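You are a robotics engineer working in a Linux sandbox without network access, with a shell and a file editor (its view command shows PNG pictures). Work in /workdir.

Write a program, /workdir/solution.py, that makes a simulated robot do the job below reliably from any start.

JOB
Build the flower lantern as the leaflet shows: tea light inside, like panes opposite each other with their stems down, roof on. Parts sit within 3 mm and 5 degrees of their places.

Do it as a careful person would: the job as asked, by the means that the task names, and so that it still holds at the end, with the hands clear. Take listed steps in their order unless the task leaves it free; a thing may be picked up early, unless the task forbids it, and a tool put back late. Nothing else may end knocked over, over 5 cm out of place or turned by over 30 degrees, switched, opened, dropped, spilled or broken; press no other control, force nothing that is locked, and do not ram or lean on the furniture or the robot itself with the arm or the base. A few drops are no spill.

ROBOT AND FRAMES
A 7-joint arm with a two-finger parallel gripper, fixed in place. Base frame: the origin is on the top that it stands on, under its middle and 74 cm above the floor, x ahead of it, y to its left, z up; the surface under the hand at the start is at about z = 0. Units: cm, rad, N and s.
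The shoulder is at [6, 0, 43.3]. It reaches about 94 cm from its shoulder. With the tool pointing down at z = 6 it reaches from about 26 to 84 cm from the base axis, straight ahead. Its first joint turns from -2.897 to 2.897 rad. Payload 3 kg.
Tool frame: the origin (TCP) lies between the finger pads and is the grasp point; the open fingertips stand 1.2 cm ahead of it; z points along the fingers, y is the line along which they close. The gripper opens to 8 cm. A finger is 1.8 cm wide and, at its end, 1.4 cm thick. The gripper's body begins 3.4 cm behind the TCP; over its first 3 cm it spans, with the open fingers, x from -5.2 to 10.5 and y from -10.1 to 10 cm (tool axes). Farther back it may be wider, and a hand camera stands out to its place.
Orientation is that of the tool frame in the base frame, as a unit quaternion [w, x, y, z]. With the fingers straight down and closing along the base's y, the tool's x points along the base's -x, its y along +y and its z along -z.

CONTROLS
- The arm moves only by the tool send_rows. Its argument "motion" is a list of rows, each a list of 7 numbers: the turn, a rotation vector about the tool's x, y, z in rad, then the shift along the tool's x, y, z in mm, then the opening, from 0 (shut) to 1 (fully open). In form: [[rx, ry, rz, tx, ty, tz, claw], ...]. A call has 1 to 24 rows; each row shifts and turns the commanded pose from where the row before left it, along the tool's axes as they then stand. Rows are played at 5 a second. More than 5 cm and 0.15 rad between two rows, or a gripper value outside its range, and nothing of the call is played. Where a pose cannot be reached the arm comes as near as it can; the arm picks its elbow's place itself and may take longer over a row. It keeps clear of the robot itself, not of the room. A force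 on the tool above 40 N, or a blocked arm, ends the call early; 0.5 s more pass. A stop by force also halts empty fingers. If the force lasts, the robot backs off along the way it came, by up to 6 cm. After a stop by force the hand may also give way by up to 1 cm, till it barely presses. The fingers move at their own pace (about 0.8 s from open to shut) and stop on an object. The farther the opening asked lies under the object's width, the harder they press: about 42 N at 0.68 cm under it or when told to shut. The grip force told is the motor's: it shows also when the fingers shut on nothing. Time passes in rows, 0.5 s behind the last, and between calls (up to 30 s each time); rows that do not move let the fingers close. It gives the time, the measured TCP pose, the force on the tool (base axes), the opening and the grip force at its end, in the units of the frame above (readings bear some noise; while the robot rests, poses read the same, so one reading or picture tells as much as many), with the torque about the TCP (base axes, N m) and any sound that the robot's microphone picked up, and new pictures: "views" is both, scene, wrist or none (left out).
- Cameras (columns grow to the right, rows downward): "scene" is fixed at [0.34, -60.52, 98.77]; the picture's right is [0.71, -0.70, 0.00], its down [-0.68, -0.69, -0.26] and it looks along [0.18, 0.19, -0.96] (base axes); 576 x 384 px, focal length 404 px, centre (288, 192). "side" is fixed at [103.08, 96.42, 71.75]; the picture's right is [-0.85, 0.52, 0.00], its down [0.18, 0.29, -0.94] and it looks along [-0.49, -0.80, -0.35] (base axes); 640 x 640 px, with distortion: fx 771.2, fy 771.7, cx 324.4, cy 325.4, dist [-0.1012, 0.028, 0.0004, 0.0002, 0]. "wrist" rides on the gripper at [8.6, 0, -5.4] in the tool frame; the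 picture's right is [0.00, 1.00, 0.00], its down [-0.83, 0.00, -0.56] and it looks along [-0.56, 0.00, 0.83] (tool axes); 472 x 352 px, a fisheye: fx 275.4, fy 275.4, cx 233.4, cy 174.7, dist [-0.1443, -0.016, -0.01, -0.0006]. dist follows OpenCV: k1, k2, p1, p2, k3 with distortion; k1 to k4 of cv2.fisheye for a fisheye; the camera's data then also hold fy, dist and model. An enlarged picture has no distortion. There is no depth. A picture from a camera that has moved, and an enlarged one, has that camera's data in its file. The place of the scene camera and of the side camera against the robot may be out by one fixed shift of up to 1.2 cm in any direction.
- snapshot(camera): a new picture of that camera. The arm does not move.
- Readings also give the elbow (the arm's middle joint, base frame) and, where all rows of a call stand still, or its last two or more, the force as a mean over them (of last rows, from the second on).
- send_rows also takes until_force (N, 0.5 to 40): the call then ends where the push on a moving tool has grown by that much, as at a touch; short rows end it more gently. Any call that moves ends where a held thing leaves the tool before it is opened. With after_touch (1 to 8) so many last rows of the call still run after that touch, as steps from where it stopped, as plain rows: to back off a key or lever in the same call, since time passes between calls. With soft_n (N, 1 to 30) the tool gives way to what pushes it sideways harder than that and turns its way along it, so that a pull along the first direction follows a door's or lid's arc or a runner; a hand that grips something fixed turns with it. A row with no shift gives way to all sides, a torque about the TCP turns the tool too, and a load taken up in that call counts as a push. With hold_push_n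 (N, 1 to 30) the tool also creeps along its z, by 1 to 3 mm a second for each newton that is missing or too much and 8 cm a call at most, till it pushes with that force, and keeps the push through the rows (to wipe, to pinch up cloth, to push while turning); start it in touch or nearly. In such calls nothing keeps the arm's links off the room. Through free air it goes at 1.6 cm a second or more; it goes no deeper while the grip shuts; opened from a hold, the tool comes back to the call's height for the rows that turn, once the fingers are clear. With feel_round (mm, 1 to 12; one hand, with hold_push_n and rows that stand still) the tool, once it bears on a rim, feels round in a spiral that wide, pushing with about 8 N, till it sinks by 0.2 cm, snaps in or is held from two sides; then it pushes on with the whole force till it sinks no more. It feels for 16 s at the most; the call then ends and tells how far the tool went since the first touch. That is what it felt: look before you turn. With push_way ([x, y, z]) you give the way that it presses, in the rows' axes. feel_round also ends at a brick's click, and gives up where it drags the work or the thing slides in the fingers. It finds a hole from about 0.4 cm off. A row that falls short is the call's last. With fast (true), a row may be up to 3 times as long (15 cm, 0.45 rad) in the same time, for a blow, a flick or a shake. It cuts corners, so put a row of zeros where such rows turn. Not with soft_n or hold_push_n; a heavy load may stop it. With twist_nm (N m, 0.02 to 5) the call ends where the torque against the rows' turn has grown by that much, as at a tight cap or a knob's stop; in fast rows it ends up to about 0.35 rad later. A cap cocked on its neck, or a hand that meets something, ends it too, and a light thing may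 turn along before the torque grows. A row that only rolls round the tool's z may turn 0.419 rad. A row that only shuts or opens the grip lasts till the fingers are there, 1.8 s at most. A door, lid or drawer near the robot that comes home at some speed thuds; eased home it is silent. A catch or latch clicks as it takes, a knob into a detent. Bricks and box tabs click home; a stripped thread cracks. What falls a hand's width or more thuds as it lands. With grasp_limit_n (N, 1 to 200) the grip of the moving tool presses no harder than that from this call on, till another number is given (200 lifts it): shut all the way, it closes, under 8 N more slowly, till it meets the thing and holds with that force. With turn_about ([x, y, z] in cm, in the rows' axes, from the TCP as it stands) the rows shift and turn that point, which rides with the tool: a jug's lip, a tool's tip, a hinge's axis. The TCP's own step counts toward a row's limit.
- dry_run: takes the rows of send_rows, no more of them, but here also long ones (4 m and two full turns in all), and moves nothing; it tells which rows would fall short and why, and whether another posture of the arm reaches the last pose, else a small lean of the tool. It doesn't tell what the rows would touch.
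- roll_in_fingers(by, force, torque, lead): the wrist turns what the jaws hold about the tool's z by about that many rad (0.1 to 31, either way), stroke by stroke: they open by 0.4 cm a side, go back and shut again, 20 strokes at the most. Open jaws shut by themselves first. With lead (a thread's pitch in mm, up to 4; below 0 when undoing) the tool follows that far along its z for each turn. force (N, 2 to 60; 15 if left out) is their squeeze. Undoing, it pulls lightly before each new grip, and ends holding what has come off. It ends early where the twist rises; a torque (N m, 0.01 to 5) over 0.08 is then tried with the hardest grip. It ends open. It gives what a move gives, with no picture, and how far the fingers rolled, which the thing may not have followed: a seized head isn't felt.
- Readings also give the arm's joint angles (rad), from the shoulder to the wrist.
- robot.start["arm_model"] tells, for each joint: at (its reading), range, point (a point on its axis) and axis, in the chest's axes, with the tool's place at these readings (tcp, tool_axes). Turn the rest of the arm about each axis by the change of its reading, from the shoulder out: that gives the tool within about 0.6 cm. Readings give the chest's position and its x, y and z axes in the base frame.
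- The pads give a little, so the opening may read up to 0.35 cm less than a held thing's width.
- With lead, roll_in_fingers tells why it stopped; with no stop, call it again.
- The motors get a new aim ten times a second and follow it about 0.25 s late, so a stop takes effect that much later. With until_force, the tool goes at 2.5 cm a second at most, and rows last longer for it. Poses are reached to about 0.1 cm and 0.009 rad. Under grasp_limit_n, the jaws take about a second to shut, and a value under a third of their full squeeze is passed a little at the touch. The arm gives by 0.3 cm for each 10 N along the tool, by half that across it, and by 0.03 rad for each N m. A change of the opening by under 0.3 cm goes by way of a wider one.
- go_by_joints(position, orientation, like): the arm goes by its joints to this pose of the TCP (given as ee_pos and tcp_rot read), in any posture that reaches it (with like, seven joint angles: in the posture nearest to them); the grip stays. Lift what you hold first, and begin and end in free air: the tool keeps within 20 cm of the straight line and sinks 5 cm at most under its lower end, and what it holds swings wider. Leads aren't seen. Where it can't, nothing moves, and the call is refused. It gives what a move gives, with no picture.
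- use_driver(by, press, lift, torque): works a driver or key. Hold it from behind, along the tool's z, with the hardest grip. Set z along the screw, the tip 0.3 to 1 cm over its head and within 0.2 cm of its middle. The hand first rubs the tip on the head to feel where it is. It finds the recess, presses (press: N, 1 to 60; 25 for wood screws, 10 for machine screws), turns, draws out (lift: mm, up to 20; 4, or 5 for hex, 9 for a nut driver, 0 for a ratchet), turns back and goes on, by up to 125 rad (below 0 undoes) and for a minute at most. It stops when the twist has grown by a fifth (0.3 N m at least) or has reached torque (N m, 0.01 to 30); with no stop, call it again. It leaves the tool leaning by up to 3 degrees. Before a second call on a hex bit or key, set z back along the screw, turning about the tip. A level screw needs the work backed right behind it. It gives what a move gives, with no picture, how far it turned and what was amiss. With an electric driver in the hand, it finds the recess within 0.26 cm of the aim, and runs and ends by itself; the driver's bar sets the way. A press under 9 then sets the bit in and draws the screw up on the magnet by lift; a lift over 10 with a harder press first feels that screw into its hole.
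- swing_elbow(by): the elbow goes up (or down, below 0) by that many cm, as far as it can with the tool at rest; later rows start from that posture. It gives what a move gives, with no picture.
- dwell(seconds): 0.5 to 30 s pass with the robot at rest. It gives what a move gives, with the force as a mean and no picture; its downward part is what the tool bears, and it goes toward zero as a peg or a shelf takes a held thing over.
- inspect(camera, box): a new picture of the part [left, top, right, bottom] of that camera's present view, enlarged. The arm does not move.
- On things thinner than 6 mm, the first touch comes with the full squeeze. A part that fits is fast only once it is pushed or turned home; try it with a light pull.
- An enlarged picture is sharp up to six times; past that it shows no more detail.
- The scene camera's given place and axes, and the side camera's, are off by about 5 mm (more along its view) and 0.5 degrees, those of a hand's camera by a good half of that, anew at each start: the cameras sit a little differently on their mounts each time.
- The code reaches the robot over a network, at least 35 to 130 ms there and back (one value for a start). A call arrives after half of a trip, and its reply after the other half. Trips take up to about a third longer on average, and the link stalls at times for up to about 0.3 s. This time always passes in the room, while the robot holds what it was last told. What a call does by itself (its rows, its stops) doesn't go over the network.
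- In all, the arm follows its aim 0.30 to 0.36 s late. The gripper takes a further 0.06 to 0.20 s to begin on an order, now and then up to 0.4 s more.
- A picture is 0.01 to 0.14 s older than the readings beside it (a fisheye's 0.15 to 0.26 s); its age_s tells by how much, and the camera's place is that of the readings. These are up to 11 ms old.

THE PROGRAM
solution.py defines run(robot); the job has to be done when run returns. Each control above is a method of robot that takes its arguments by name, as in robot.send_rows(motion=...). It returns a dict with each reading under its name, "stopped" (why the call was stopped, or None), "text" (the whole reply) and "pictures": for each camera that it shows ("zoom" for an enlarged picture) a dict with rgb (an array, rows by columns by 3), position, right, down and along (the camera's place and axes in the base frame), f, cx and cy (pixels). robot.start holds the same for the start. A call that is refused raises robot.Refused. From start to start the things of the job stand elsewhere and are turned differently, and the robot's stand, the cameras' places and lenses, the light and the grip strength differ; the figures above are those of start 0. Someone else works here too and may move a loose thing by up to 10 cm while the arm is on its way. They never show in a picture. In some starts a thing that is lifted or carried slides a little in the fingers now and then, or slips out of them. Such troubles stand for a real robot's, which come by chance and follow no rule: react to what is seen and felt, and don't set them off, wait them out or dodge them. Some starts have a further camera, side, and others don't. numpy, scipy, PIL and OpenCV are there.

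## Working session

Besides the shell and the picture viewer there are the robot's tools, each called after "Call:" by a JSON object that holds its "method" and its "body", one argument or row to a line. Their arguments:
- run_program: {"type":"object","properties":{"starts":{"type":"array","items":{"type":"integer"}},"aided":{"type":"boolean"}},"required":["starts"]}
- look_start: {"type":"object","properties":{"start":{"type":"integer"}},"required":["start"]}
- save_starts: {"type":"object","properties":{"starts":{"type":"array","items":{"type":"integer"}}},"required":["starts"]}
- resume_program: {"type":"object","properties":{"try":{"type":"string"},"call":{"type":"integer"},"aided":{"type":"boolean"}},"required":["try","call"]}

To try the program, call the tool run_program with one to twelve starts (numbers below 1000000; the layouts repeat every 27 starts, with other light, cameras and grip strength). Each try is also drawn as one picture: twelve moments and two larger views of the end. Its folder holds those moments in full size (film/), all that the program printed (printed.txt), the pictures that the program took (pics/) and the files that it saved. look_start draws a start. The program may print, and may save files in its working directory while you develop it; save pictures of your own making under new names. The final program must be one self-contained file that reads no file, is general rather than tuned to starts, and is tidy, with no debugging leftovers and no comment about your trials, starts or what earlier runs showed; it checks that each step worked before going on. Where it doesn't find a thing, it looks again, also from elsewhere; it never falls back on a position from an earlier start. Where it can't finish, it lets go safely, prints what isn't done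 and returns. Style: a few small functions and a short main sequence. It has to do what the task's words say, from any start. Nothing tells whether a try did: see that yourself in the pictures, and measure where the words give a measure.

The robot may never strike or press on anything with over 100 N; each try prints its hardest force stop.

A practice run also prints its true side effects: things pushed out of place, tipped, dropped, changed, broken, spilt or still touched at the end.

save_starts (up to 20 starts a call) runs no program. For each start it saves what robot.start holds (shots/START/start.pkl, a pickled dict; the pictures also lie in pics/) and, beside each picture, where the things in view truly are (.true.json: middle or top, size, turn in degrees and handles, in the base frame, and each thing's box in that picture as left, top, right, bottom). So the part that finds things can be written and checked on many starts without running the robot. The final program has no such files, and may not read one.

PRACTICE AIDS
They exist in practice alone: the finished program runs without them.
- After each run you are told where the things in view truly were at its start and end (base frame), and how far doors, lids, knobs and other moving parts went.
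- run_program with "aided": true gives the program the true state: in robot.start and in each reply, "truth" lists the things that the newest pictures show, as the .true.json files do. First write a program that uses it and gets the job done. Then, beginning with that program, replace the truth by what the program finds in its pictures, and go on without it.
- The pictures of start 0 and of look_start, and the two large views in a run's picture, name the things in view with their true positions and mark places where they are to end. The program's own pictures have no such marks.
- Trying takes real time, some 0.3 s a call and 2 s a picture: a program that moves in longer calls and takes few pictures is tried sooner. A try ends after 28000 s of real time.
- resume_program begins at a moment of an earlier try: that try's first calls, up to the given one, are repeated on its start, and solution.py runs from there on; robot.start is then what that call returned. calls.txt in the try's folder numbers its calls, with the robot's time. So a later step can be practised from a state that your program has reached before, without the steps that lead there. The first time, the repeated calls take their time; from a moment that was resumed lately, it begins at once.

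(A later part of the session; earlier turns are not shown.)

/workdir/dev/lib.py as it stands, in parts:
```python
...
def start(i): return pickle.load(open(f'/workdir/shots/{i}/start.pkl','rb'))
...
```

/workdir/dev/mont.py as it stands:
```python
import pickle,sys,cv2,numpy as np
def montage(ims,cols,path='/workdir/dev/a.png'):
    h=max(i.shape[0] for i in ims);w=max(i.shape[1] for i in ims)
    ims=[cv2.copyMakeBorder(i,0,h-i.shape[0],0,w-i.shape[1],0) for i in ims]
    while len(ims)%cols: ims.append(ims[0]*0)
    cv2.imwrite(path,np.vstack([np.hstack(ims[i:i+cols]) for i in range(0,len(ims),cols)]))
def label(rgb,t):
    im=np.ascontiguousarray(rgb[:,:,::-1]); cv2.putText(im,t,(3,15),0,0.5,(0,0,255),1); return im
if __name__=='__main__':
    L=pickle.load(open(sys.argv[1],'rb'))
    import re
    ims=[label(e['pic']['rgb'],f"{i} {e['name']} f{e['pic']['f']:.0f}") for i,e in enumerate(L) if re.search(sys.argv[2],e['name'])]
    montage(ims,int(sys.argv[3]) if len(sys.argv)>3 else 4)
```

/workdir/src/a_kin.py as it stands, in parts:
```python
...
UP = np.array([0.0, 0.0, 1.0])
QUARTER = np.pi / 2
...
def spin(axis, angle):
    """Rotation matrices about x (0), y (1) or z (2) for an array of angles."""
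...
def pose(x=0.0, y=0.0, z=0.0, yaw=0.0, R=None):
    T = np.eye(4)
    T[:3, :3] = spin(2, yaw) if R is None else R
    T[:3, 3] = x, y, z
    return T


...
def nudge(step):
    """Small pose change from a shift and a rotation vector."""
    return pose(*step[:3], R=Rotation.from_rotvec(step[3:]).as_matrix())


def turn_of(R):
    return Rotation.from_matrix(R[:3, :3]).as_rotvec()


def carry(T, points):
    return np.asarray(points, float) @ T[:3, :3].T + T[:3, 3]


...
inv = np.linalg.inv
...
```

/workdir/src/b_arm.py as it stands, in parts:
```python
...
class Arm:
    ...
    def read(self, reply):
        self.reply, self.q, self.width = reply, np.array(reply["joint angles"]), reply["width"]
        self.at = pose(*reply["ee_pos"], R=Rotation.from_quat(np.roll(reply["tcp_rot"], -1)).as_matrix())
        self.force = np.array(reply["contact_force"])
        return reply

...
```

```bash
cd /workdir; cat > dev/t3.py <<'E'
import sys; sys.path[:0]=['/workdir/dev']
from lib import *
from mont import *
exec(open('/workdir/src/a_kin.py').read())
np.set_printoptions(precision=4,suppress=True,linewidth=200)
L=pickle.load(open('runs/005_start9/log.pkl','rb'))
for i in (0,1,2,8,9,24,25,27,28):
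    e=L[i];p=e['pic']
    C=pose(*p['position'],R=np.array([p['right'],p['down'],p['along']]).T)
    M=inv(e['T'])@C
    print(e['name'],M[:3,3],M[:3,2],M[:3,0],{k:v for k,v in p.items() if k in('f','fy','cx','cy','age_s','model')},e.get('box'))
ims=[cv2.resize(L[i]['pic']['rgb'][y:y+h,x:x+h,::-1],(620,620),interpolation=cv2.INTER_CUBIC) for i,x,y,h in ((3,110,115,100),(1,280,200,100),(25,130,150,220),(28,160,0,160),(21,110,90,160),(15,190,200,140))]
montage(ims,3)
E
python3 dev/t3.py
```

```text
base0 [ 8.5075 -0.0659 -5.2945] [-0.5616 -0.0003  0.8273] [0.     1.0001 0.0004] {'f': 275.4, 'cx': 233.4, 'cy': 174.7, 'fy': 275.4, 'model': 'fisheye', 'age_s': 0.162} None
base0_z [ 8.5075 -0.0659 -5.2945] [-0.5617 -0.0003  0.8272] [0.0001 1.     0.0004] {'f': 463.1, 'cx': 215.8, 'cy': 351.8, 'age_s': 0.161} [134, 29, 347, 226]
base1 [ 8.6985 -0.1481 -5.2925] [-0.562   0.001   0.8271] [ 0.0008  1.     -0.0005] {'f': 275.4, 'cx': 233.4, 'cy': 174.7, 'fy': 275.4, 'model': 'fisheye', 'age_s': 0.189} None
light0 [ 8.7589 -0.0884 -5.3   ] [-0.562   0.0011  0.8272] [ 0.0003  1.     -0.0012] {'f': 275.4, 'cx': 233.4, 'cy': 174.7, 'fy': 275.4, 'model': 'fisheye', 'age_s': 0.17} None
light0_z [ 8.7589 -0.0884 -5.3   ] [-0.562   0.0011  0.8272] [ 0.0003  1.     -0.0012] {'f': 1760.8, 'cx': 239.0, 'cy': 493.3, 'age_s': 0.179} [204, 102, 262, 170]
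hover [ 8.6171  0.13   -5.3183] [-0.5629 -0.0002  0.8264] [0.0004 1.     0.0004] {'f': 275.4, 'cx': 233.4, 'cy': 174.7, 'fy': 275.4, 'model': 'fisheye', 'age_s': 0.169} None
hover_z [ 8.6172  0.13   -5.3283] [-0.5629 -0.0001  0.8264] [0.0004 1.     0.0004] {'f': 1117.6, 'cx': 260.8, 'cy': -9.5, 'age_s': 0.179} [181, 177, 275, 282]
held [ 8.6264  0.1314 -5.3183] [-0.5632 -0.0009  0.8262] [-0.0007  1.      0.0005] {'f': 275.4, 'cx': 233.4, 'cy': 174.7, 'fy': 275.4, 'model': 'fisheye', 'age_s': 0.175} None
held_z [ 8.6264  0.1314 -5.3183] [-0.5633 -0.0009  0.8262] [-0.0008  1.      0.0005] {'f': 1200.5, 'cx': 249.1, 'cy': 288.0, 'age_s': 0.185} [194, 111, 267, 216]
```

View /workdir/dev/a.png

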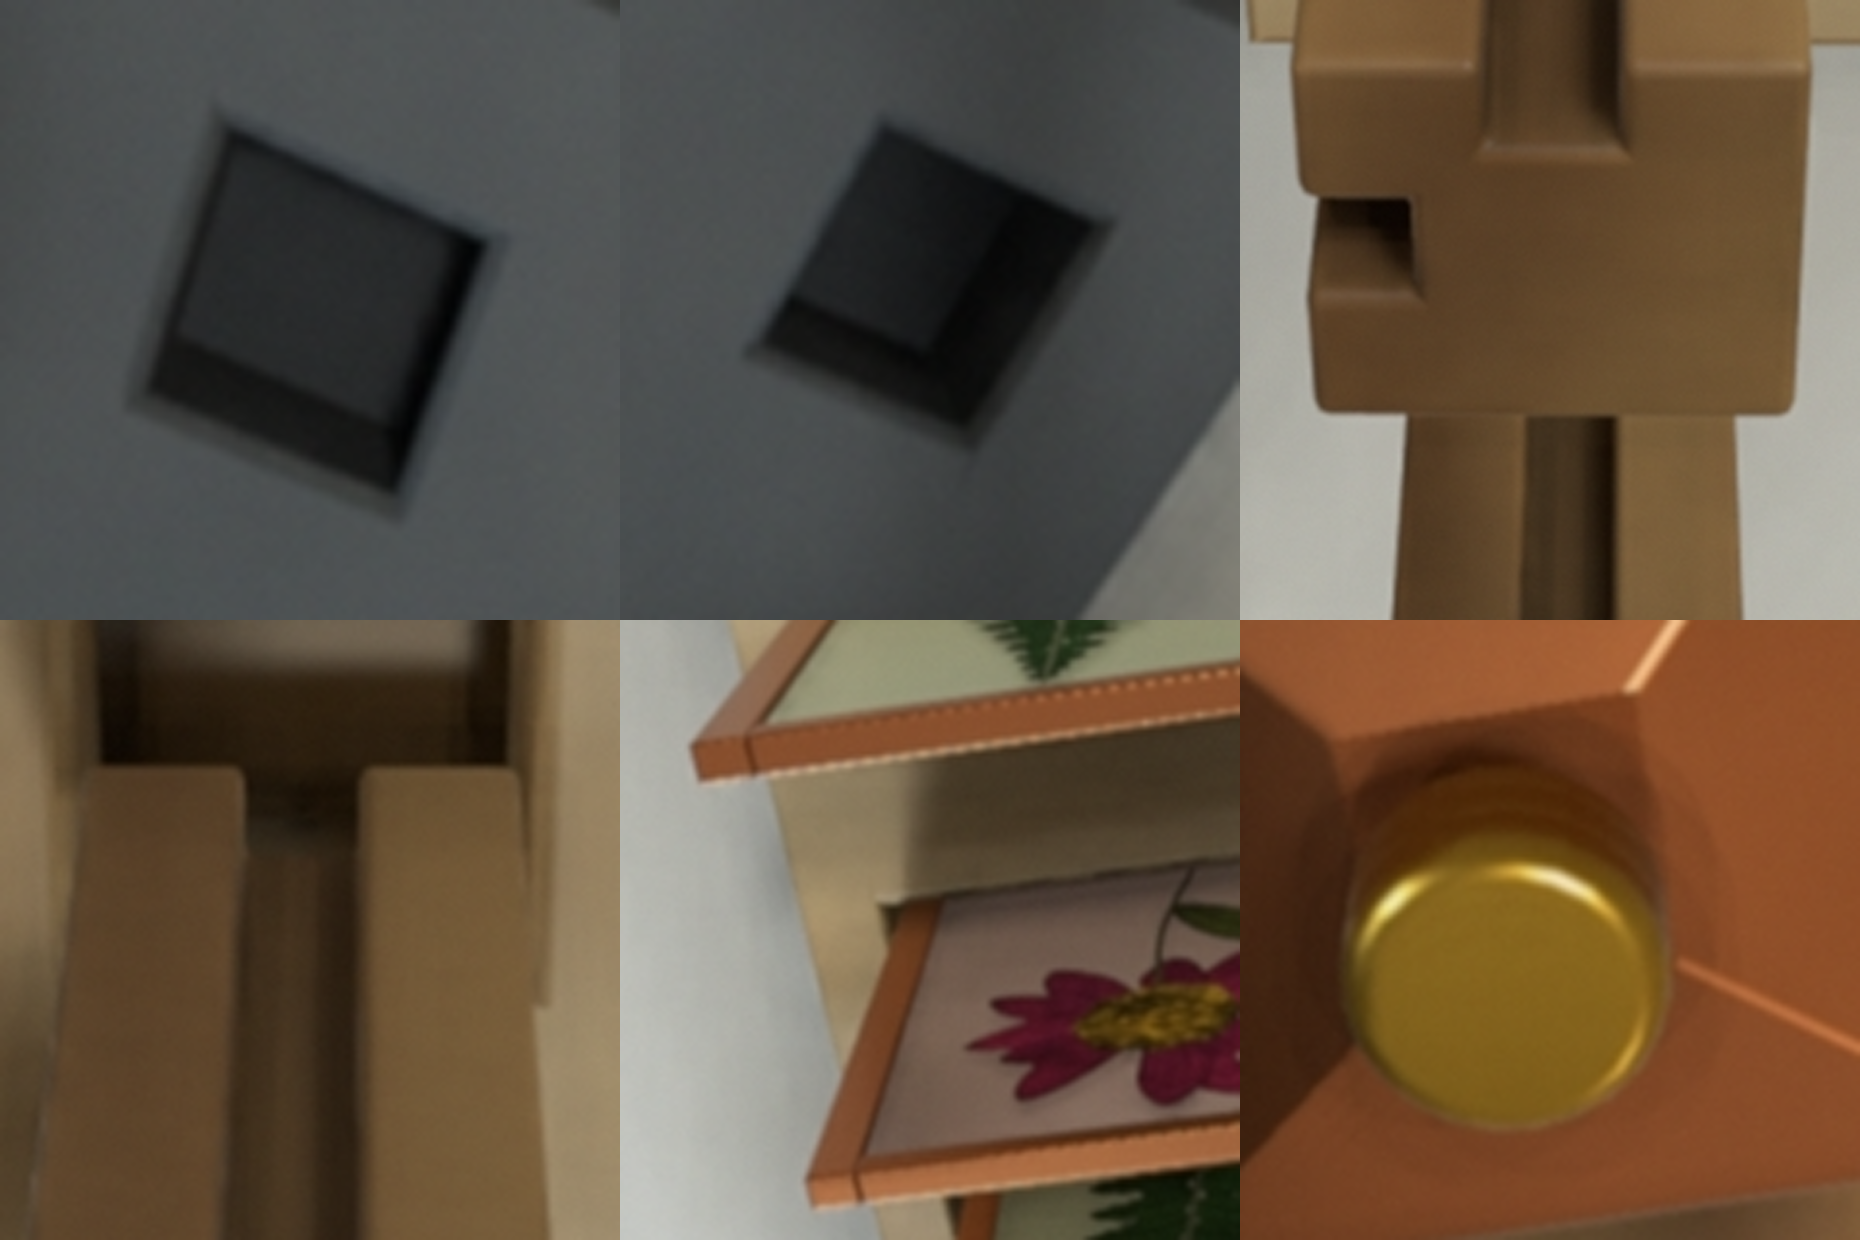

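```bash
cd /workdir; cat > src/c_see.py <<'E'


# ---------------------------------------------------------------- pictures

class View:
    """A picture with its lens and the pose (camera) of the camera that took it."""

    def __init__(self, picture, camera=None):
        self.picture, self.f = picture, picture["f"]
        axes = np.column_stack([picture["right"], picture["down"], picture["along"]])
        given = pose(*picture["position"], R=Rotation.from_matrix(axes).as_matrix())
        self.camera = given if camera is None else camera
        self.rgb = np.asarray(picture["rgb"], np.float32)
        self.size = np.array(self.rgb.shape[1::-1])
        self.smooth = cv2.GaussianBlur(np.sqrt(self.rgb + 8), (0, 0), 0.8)

    def project(self, points, camera=None):
        """Pixels of points in the base frame; those out of the lens's sight come out far off the picture."""
        p = self.picture
        x, y, z = np.moveaxis(carry(inv(self.camera if camera is None else camera), points), -1, 0)
        radius = np.hypot(x, y) + 1e-9
        angle = np.arctan2(radius, z)
        k = p.get("dist", np.zeros(5))
        if p.get("model") == "fisheye":
            bent, widest = angle * np.polyval([*k[3::-1], 1], angle ** 2), 1.15
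        else:
            r = np.tan(np.minimum(angle, 1.4))
            bent, widest = r * np.polyval([k[4], k[1], k[0], 1], r ** 2), 1.3
        scale = np.where(angle < widest, bent, 50.0) / radius
        return np.stack([p["f"] * x * scale + p["cx"], p.get("fy", p["f"]) * y * scale + p["cy"]], -1)

    def shows(self, pixels, border=2):
        return ((pixels > border) & (pixels < self.size - border)).all(-1)

    def sample(self, image, pixels):
        flat = (pixels - 0.5).astype(np.float32).reshape(-1, 2)
        rows = -(-len(flat) // 1000)
        padded = np.resize(flat, (rows, 1000, 2))
        values = cv2.remap(image, padded, None, cv2.INTER_LINEAR, borderMode=cv2.BORDER_REPLICATE)
        return values.reshape(rows * 1000, -1)[:len(flat)].reshape(pixels.shape[:-1] + image.shape[2:])


# ---------------------------------------------------------------- shapes and their edges

def rectangle(a, b, z, x=0.0, y=0.0):
    return np.array([[x + a, y + b, z], [x - a, y + b, z], [x - a, y - b, z], [x + a, y - b, z]])


def circle(radius, z, n=36):
    t = np.arange(n) * 2 * np.pi / n
    return np.column_stack([radius * np.cos(t), radius * np.sin(t), np.full(n, z)])


def loop(corners):
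    return list(zip(corners, np.roll(corners, -1, 0)))


def prism(low, high):
    return loop(low) + loop(high) + list(zip(low, high))


def solid(low, high):
    """Outward planes (normal, distance) of the convex body between two outlines, drawn in a little."""
    normals = np.vstack([np.cross(np.roll(low, -1, 0) - low, high - low), -UP, UP])
    normals /= np.linalg.norm(normals, axis=1)[:, None]
    return normals, (normals * np.vstack([low, low[0], high[0]])).sum(1) - 0.03


def hidden(eye, points, solids):
    """Which points lie behind or in one of the convex solids, as seen from the eye."""
    out = np.zeros(len(points), bool)
    for normals, distances in solids:
        rate, gap = (points - eye) @ normals.T, distances - normals @ eye
        t = gap / np.where(np.abs(rate) < 1e-9, 1e-9, rate)
        out |= np.maximum(np.where(rate <= -1e-9, t, 0).max(1), 0) < np.minimum(np.where(rate > -1e-9, t, 1).min(1), 1)
    return out


class Shape:
    """Points along a part's edges, with their directions, and the solids that it is made of."""

    def __init__(self, edges, solids, spacing=0.25):
        points, along = [], []
        for a, b in edges:
            length = np.linalg.norm(b - a)
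            n = max(1, int(length / spacing))
            points.append(a + (b - a) * (np.arange(n)[:, None] + 1) / (n + 1))
            along.append(np.tile((b - a) / length, (n, 1)))
        self.edge = np.repeat(np.arange(len(points)), [len(p) for p in points])
        self.points, self.along, self.solids = np.vstack(points), np.vstack(along), solids


def edge_profiles(view, shape, T, reach, others=()):
    """For the edge points in sight: their indices, pixels, normals and the contrast along those normals."""
    eye, points = view.camera[:3, 3], carry(T, shape.points)
    pixels = view.project(points)
    tangent = view.project(points + 0.05 * shape.along @ T[:3, :3].T) - pixels
    seen = view.shows(pixels, 3) & (np.linalg.norm(tangent, axis=1) > 1e-3)
    for other, place in ((shape, T), *others):
        seen &= ~hidden(carry(inv(place), eye), carry(inv(place), points), other.solids)
    index = np.flatnonzero(seen)
    tangent = tangent[index] / np.linalg.norm(tangent[index], axis=1)[:, None]
    normal = tangent[:, ::-1] * [1, -1]
    if not len(index):
        return index, pixels[index], normal, np.zeros((0, 4 * reach + 1))
    steps = np.arange(-2 * reach - 1, 2 * reach + 2)[:, None] / 2
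    strip = sum(view.sample(view.smooth, (pixels[index] + s * tangent)[:, None] + steps * normal[:, None])
                for s in (-1.5, 0, 1.5)) / 3
    return index, pixels[index], normal, np.linalg.norm(strip[:, 2:] - strip[:, :-2], axis=-1)


def match_edges(view, shape, T, reach, others=()):
    """Pairs each edge point in sight with the nearest clear edge of the picture within reach (pixels)."""
    index, pixels, normal, contrast = edge_profiles(view, shape, T, reach, others)
    offsets = np.arange(-2 * reach + 1, 2 * reach) / 2
    left, mid, right = contrast[:, :-2], contrast[:, 1:-1], contrast[:, 2:]
    strength = np.where((mid >= left) & (mid > right), mid ** 2 / (mid ** 2 + 0.2 ** 2), 0)
    rows, best = np.arange(len(index)), (strength * np.exp(-(offsets / reach) ** 2)).argmax(1)
    a, b, c = left[rows, best], mid[rows, best], right[rows, best]
    offset = offsets[best] + 0.25 * np.clip((c - a) / np.maximum(2 * b - a - c, 1e-6), -1, 1)
    return index, pixels + offset[:, None] * normal, normal, strength[rows, best]


def fit(scene, spread, reaches=(12, 8, 5, 3, 2, 2)):
    """Finds the numbers, each within about its spread of 0, with which the scene's edges lie on the pictures'.

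    scene(numbers) lists (view, camera pose, shape, pose of the shape, things that may hide it). Returns the
    numbers and the share of the edge points that found their edge."""
    spread = np.asarray(spread, float)
    x = np.zeros(len(spread))
    for reach in reaches:
        matches = []
        for view, camera, shape, T, others in scene(x):
            view.camera = camera
            matches.append(match_edges(view, shape, T, reach, others))
        strength = np.concatenate([m[3] for m in matches])
        if len(strength) < 10:
            return x, 0.0

        def misses(numbers):
            return np.concatenate([((view.project(carry(T, shape.points[i]), camera) - target) * normal).sum(1)
                                   for (view, camera, shape, T, _), (i, target, normal, _) in zip(scene(numbers), matches)])

        miss = misses(x)
        slope = np.column_stack([(misses(x + 1e-3 * s) - miss) / 1e-3 for s in np.diag(spread)])
        step = np.zeros(len(x))
        for scale in (1, 0.5, 0.25, 0.25):
            weight = 0.1 * strength / (1 + ((miss + slope @ step) / (scale * reach)) ** 2) ** 2
            step = -np.linalg.solve(slope.T * weight @ slope + np.eye(len(x)), slope.T * weight @ miss + x / spread)
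        x = x + step * spread
    return x, float(np.mean(strength * (np.abs(miss + slope @ step) < 1.2)))
E
cat > dev/draw.py <<'E'
def overlay(view,items,scale=1,text=''):
    im=cv2.resize(view.rgb[:,:,::-1].astype(np.uint8),None,fx=scale,fy=scale,interpolation=cv2.INTER_CUBIC)
    for k,(shape,T) in enumerate(items):
        i,px,n,c=edge_profiles(view,shape,T,2,items[:k]+items[k+1:])
        for u in px: cv2.circle(im,tuple(np.int32(u*scale*16-8)),10,(0,255,0),-1,cv2.LINE_AA,4)
    cv2.putText(im,text,(3,15),0,0.5,(0,0,255),1)
    return im
E
cat > dev/t4.py <<'E'
import sys; sys.path[:0]=['/workdir/dev']
from lib import *
from mont import *
for f in ('src/a_kin','src/c_see','dev/draw'): exec(open(f'/workdir/{f}.py').read())
np.set_printoptions(precision=3,suppress=True,linewidth=200)
L=pickle.load(open('runs/005_start9/log.pkl','rb'))
s=0.5616/np.hypot(.5616,.8273);c=np.sqrt(1-s*s)
CAM=pose(8.6,0,-5.4,R=np.array([[0,-c,-s],[1,0,0],[0,-s,c]]))
A=[];b=[]
for e in L[::2]:
    v=View(e['pic']); A.append(np.hstack([e['T'][:3,:3],np.eye(3)])); b.append(v.camera[:3,3]-e['T'][:3,3])
    d=turn_of(inv(e['T']@CAM)@v.camera)
    print(e['name'],v.camera[:3,3]-(e['T']@CAM)[:3,3],d*1000)
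A=np.vstack(A);b=np.hstack(b);x=np.linalg.lstsq(A,b,rcond=1e-3)[0];print(x,np.abs(A@x-b).max())
for i in range(6):
    s=start(i); T=pose(*s['ee_pos'],R=Rotation.from_quat(np.roll(s['tcp_rot'],-1)).as_matrix()); v=View(s['pictures']['wrist'])
    print(i,v.camera[:3,3]-(T@CAM)[:3,3],turn_of(inv(T@CAM)@v.camera)*1000)
E
python3 dev/t4.py
```

```text
base0 [ 0.114  0.003 -0.105] [-0.055 -0.322 -0.252]
base1 [ 0.177  0.01  -0.108] [-0.368  0.926 -0.406]
base2 [ 0.15   0.028 -0.091] [-1.251  1.535 -0.415]
base3 [ 0.136  0.045 -0.07 ] [-2.198 -0.433  0.729]
light0 [ 0.182 -0.003 -0.1  ] [-0.374  1.129  0.463]
light1 [ 0.137  0.026 -0.086] [-1.886  1.574  0.837]
roof0 [ 0.177  0.04  -0.07 ] [-0.809  0.812  0.028]
roof1 [ 0.149  0.036 -0.091] [ 0.154  2.234 -0.42 ]
post holder0 [ 0.133  0.038 -0.102] [-2.438  0.495 -0.661]
post holder1 [ 0.166  0.004 -0.092] [-2.283  0.493  1.113]
pane holder0 [ 0.187 -0.018 -0.092] [ 0.306  0.332 -1.242]
pane holder1 [ 0.17   0.025 -0.098] [-1.071  0.576 -1.079]
hover [ 0.131  0.01  -0.082] [-1.586 -0.185 -0.553]
gripped [ 0.165  0.032 -0.099] [-1.282  0.091  0.676]
held_z [ 0.132  0.02  -0.082] [-1.991 -0.883  0.281]
[ 8.62  -0.008 -7.989  0.148  0.012 -2.681] 0.027206240510405932
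0 [ 0.14  0.02 -0.07] [ 0.     1.527 -0.177]
1 [-0.13  0.05 -0.06] [0.638 0.072 1.38 ]
2 [ 0.13 -0.01 -0.11] [-0.748  0.122 -0.724]
3 [ 0.01  0.11 -0.07] [-1.025 -0.547 -1.937]
4 [-0.09  -0.147 -0.07 ] [-0.027  1.017 -1.522]
5 [ 0.04 -0.06 -0.04] [-1.025 -1.29   0.43 ]
```

```bash
cd /workdir; cat > dev/t5.py <<'E'
import sys,time; sys.path[:0]=['/workdir/dev']
from lib import *
from mont import *
for f in ('src/a_kin','src/c_see','dev/draw'): exec(open(f'/workdir/{f}.py').read())
np.set_printoptions(precision=3,suppress=True,linewidth=200)
L=pickle.load(open('runs/005_start9/log.pkl','rb'))
s=0.5616/np.hypot(.5616,.8273);c=np.sqrt(1-s*s)
CAM=pose(8.6,0,-5.4,R=np.array([[0,-c,-s],[1,0,0],[0,-s,c]]))
class Sh(Shape):
    def __init__(s,edges,solids,n=12):
        s.points=np.vstack([a+(b-a)*(np.arange(k)[:,None]+1)/(k+1) for (a,b),k in edges]); s.along=np.vstack([np.tile((b-a)/np.linalg.norm(b-a),(k,1)) for (a,b),k in edges]); s.solids=solids
N=lambda E,k:[(e,k) for e in E]
def base(d):
    h,top,pitch,so,ro,ri,rz,sz=d
    lo,hi=rectangle(h,h,0),rectangle(h,h,top)
    E=N(prism(lo,hi),30)+N(loop(circle(ro,rz))+loop(circle(ri,rz)),1)
    for x,y,_ in rectangle(pitch,pitch,0): E+=N(loop(rectangle(so,so,top-sz,x,y)),6)
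    return Sh(E,[solid(lo,rectangle(h,h,top-.3))])
V=[View(L[i]['pic']) for i in (1,3,5,7)];TT=[L[i]['T'] for i in (1,3,5,7)]
B0=pose(44.7,-35.6,0,np.radians(-166))
d0=np.array([6.8,2.5,4.2,.97,2.35,2.05,3.1,.1])
def scene(x): return [(v,T@CAM@nudge(x[:6]),base(d0+x[10:]),B0@pose(*x[6:10]),()) for v,T in zip(V,TT)]
t=time.time();x,q=fit(scene,[.3]*3+[.006]*3+[.3,.3,.001,.03]+[.001,.2,.05,.1,.1,.1,.001,.1]);print(x[:6],x[6:10],(B0@pose(*x[6:10]))[:3,3],d0+x[10:],q,time.time()-t)
M=CAM@nudge(x[:6])
ims=[overlay(v,[(sh,T)]) for v,c,sh,T,_ in scene(x)[:2]]
def two(idx,T0,mk,d0,sp,psp=[.3,.3,.001,.03]):
    V=[View(L[i]['pic']) for i in idx];TT=[L[i]['T'] for i in idx]; d0=np.array(d0)
    def scene(x): return [(v,T@M,mk(d0+x[4:]),T0@pose(*x[:4]),()) for v,T in zip(V,TT)]
    x,q=fit(scene,psp+sp,(16,12,8,5,3,2,2));print((T0@pose(*x[:4]))[:3,3],x[3],d0+x[4:],q)
    ims.extend(overlay(v,[(sh,T)]) for v,c,sh,T,_ in scene(x))
def light(d): return Sh(N(loop(circle(d[0],0))+loop(circle(d[0],d[1])),1),[solid(circle(d[0],0),circle(d[0],d[1]))])
two((9,11),pose(36.8,-6,0),light,[1.9,1.7],[.1,.3],[.3,.3,.001,.0001])
def roof(d):
    lo,hi=rectangle(d[0],d[0],0),rectangle(d[0],d[0],d[1]); a,b=rectangle(d[2],d[2],d[1]),rectangle(d[3],d[3],d[4])
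    return Sh(N(prism(lo,hi)+prism(a,b),20)+N(loop(circle(d[5],d[6])),1),[solid(lo,hi),solid(a,b),solid(circle(1.1,4,12),circle(1.1,5.3,12))])
two((13,15),pose(5.8,-24,0,np.radians(-4)),roof,[5.9,1.2,4.8,1.1,3.2,1.1,5.4],[.05,.3,.3,.3,.5,.1,.1])
def postline(g,dp,z): return np.array([[.9,.9,z],[g,.9,z],[g,.9-dp,z],[-g,.9-dp,z],[-g,.9,z],[-.9,.9,z],[-.9,-.9,z],[.9,-.9,z],[.9,-g,z],[.9-dp,-g,z],[.9-dp,g,z],[.9,g,z]])
for k in range(4):
  def post(d):
    a,b=postline(d[0],d[1],2.)@spin(2,k*QUARTER).T,postline(d[0],d[1],12.3)@spin(2,k*QUARTER).T
    return Sh(N(loop(b),4)+N(zip(a,b),20),[solid(rectangle(.9,.9,0),rectangle(.9,.9,12.3))])
  print(k,end=' ');two((17,25),pose(18.8,-10.8,1,np.radians(87)),post,[.28,.45],[.05,.05],[.2,.2,.1,.03])
montage(ims,4)
E
python3 dev/t5.py
```

```text
[ 0.217  0.032  0.247 -0.001  0.001 -0.001] [ 0.054  0.035  0.    -0.006] [ 44.656 -35.647   0.   ] [6.8   2.615 4.212 0.923 2.28  1.964 3.1   0.098] 0.9368163347244263 0.8635263442993164
[36.805 -6.023  0.   ] 2.7584892195810165e-16 [1.883 1.834] 0.6516996026039124
[  5.831 -24.003   0.   ] -0.004485326640796358 [5.857 1.568 4.667 1.288 3.07  1.099 5.416] 0.7403839230537415
0 [ 18.858 -10.753   0.964] -0.011480946556107307 [0.247 0.416] 0.6952084302902222
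1 [ 18.866 -10.748   0.978] -0.0074905177932675345 [0.265 0.448] 0.5131438970565796
2 [ 18.872 -10.754   0.973] -0.0033863238700520834 [0.279 0.45 ] 0.42274823784828186
3 [ 18.865 -10.767   1.005] -0.003205040564514359 [0.252 0.443] 0.5286200642585754
```

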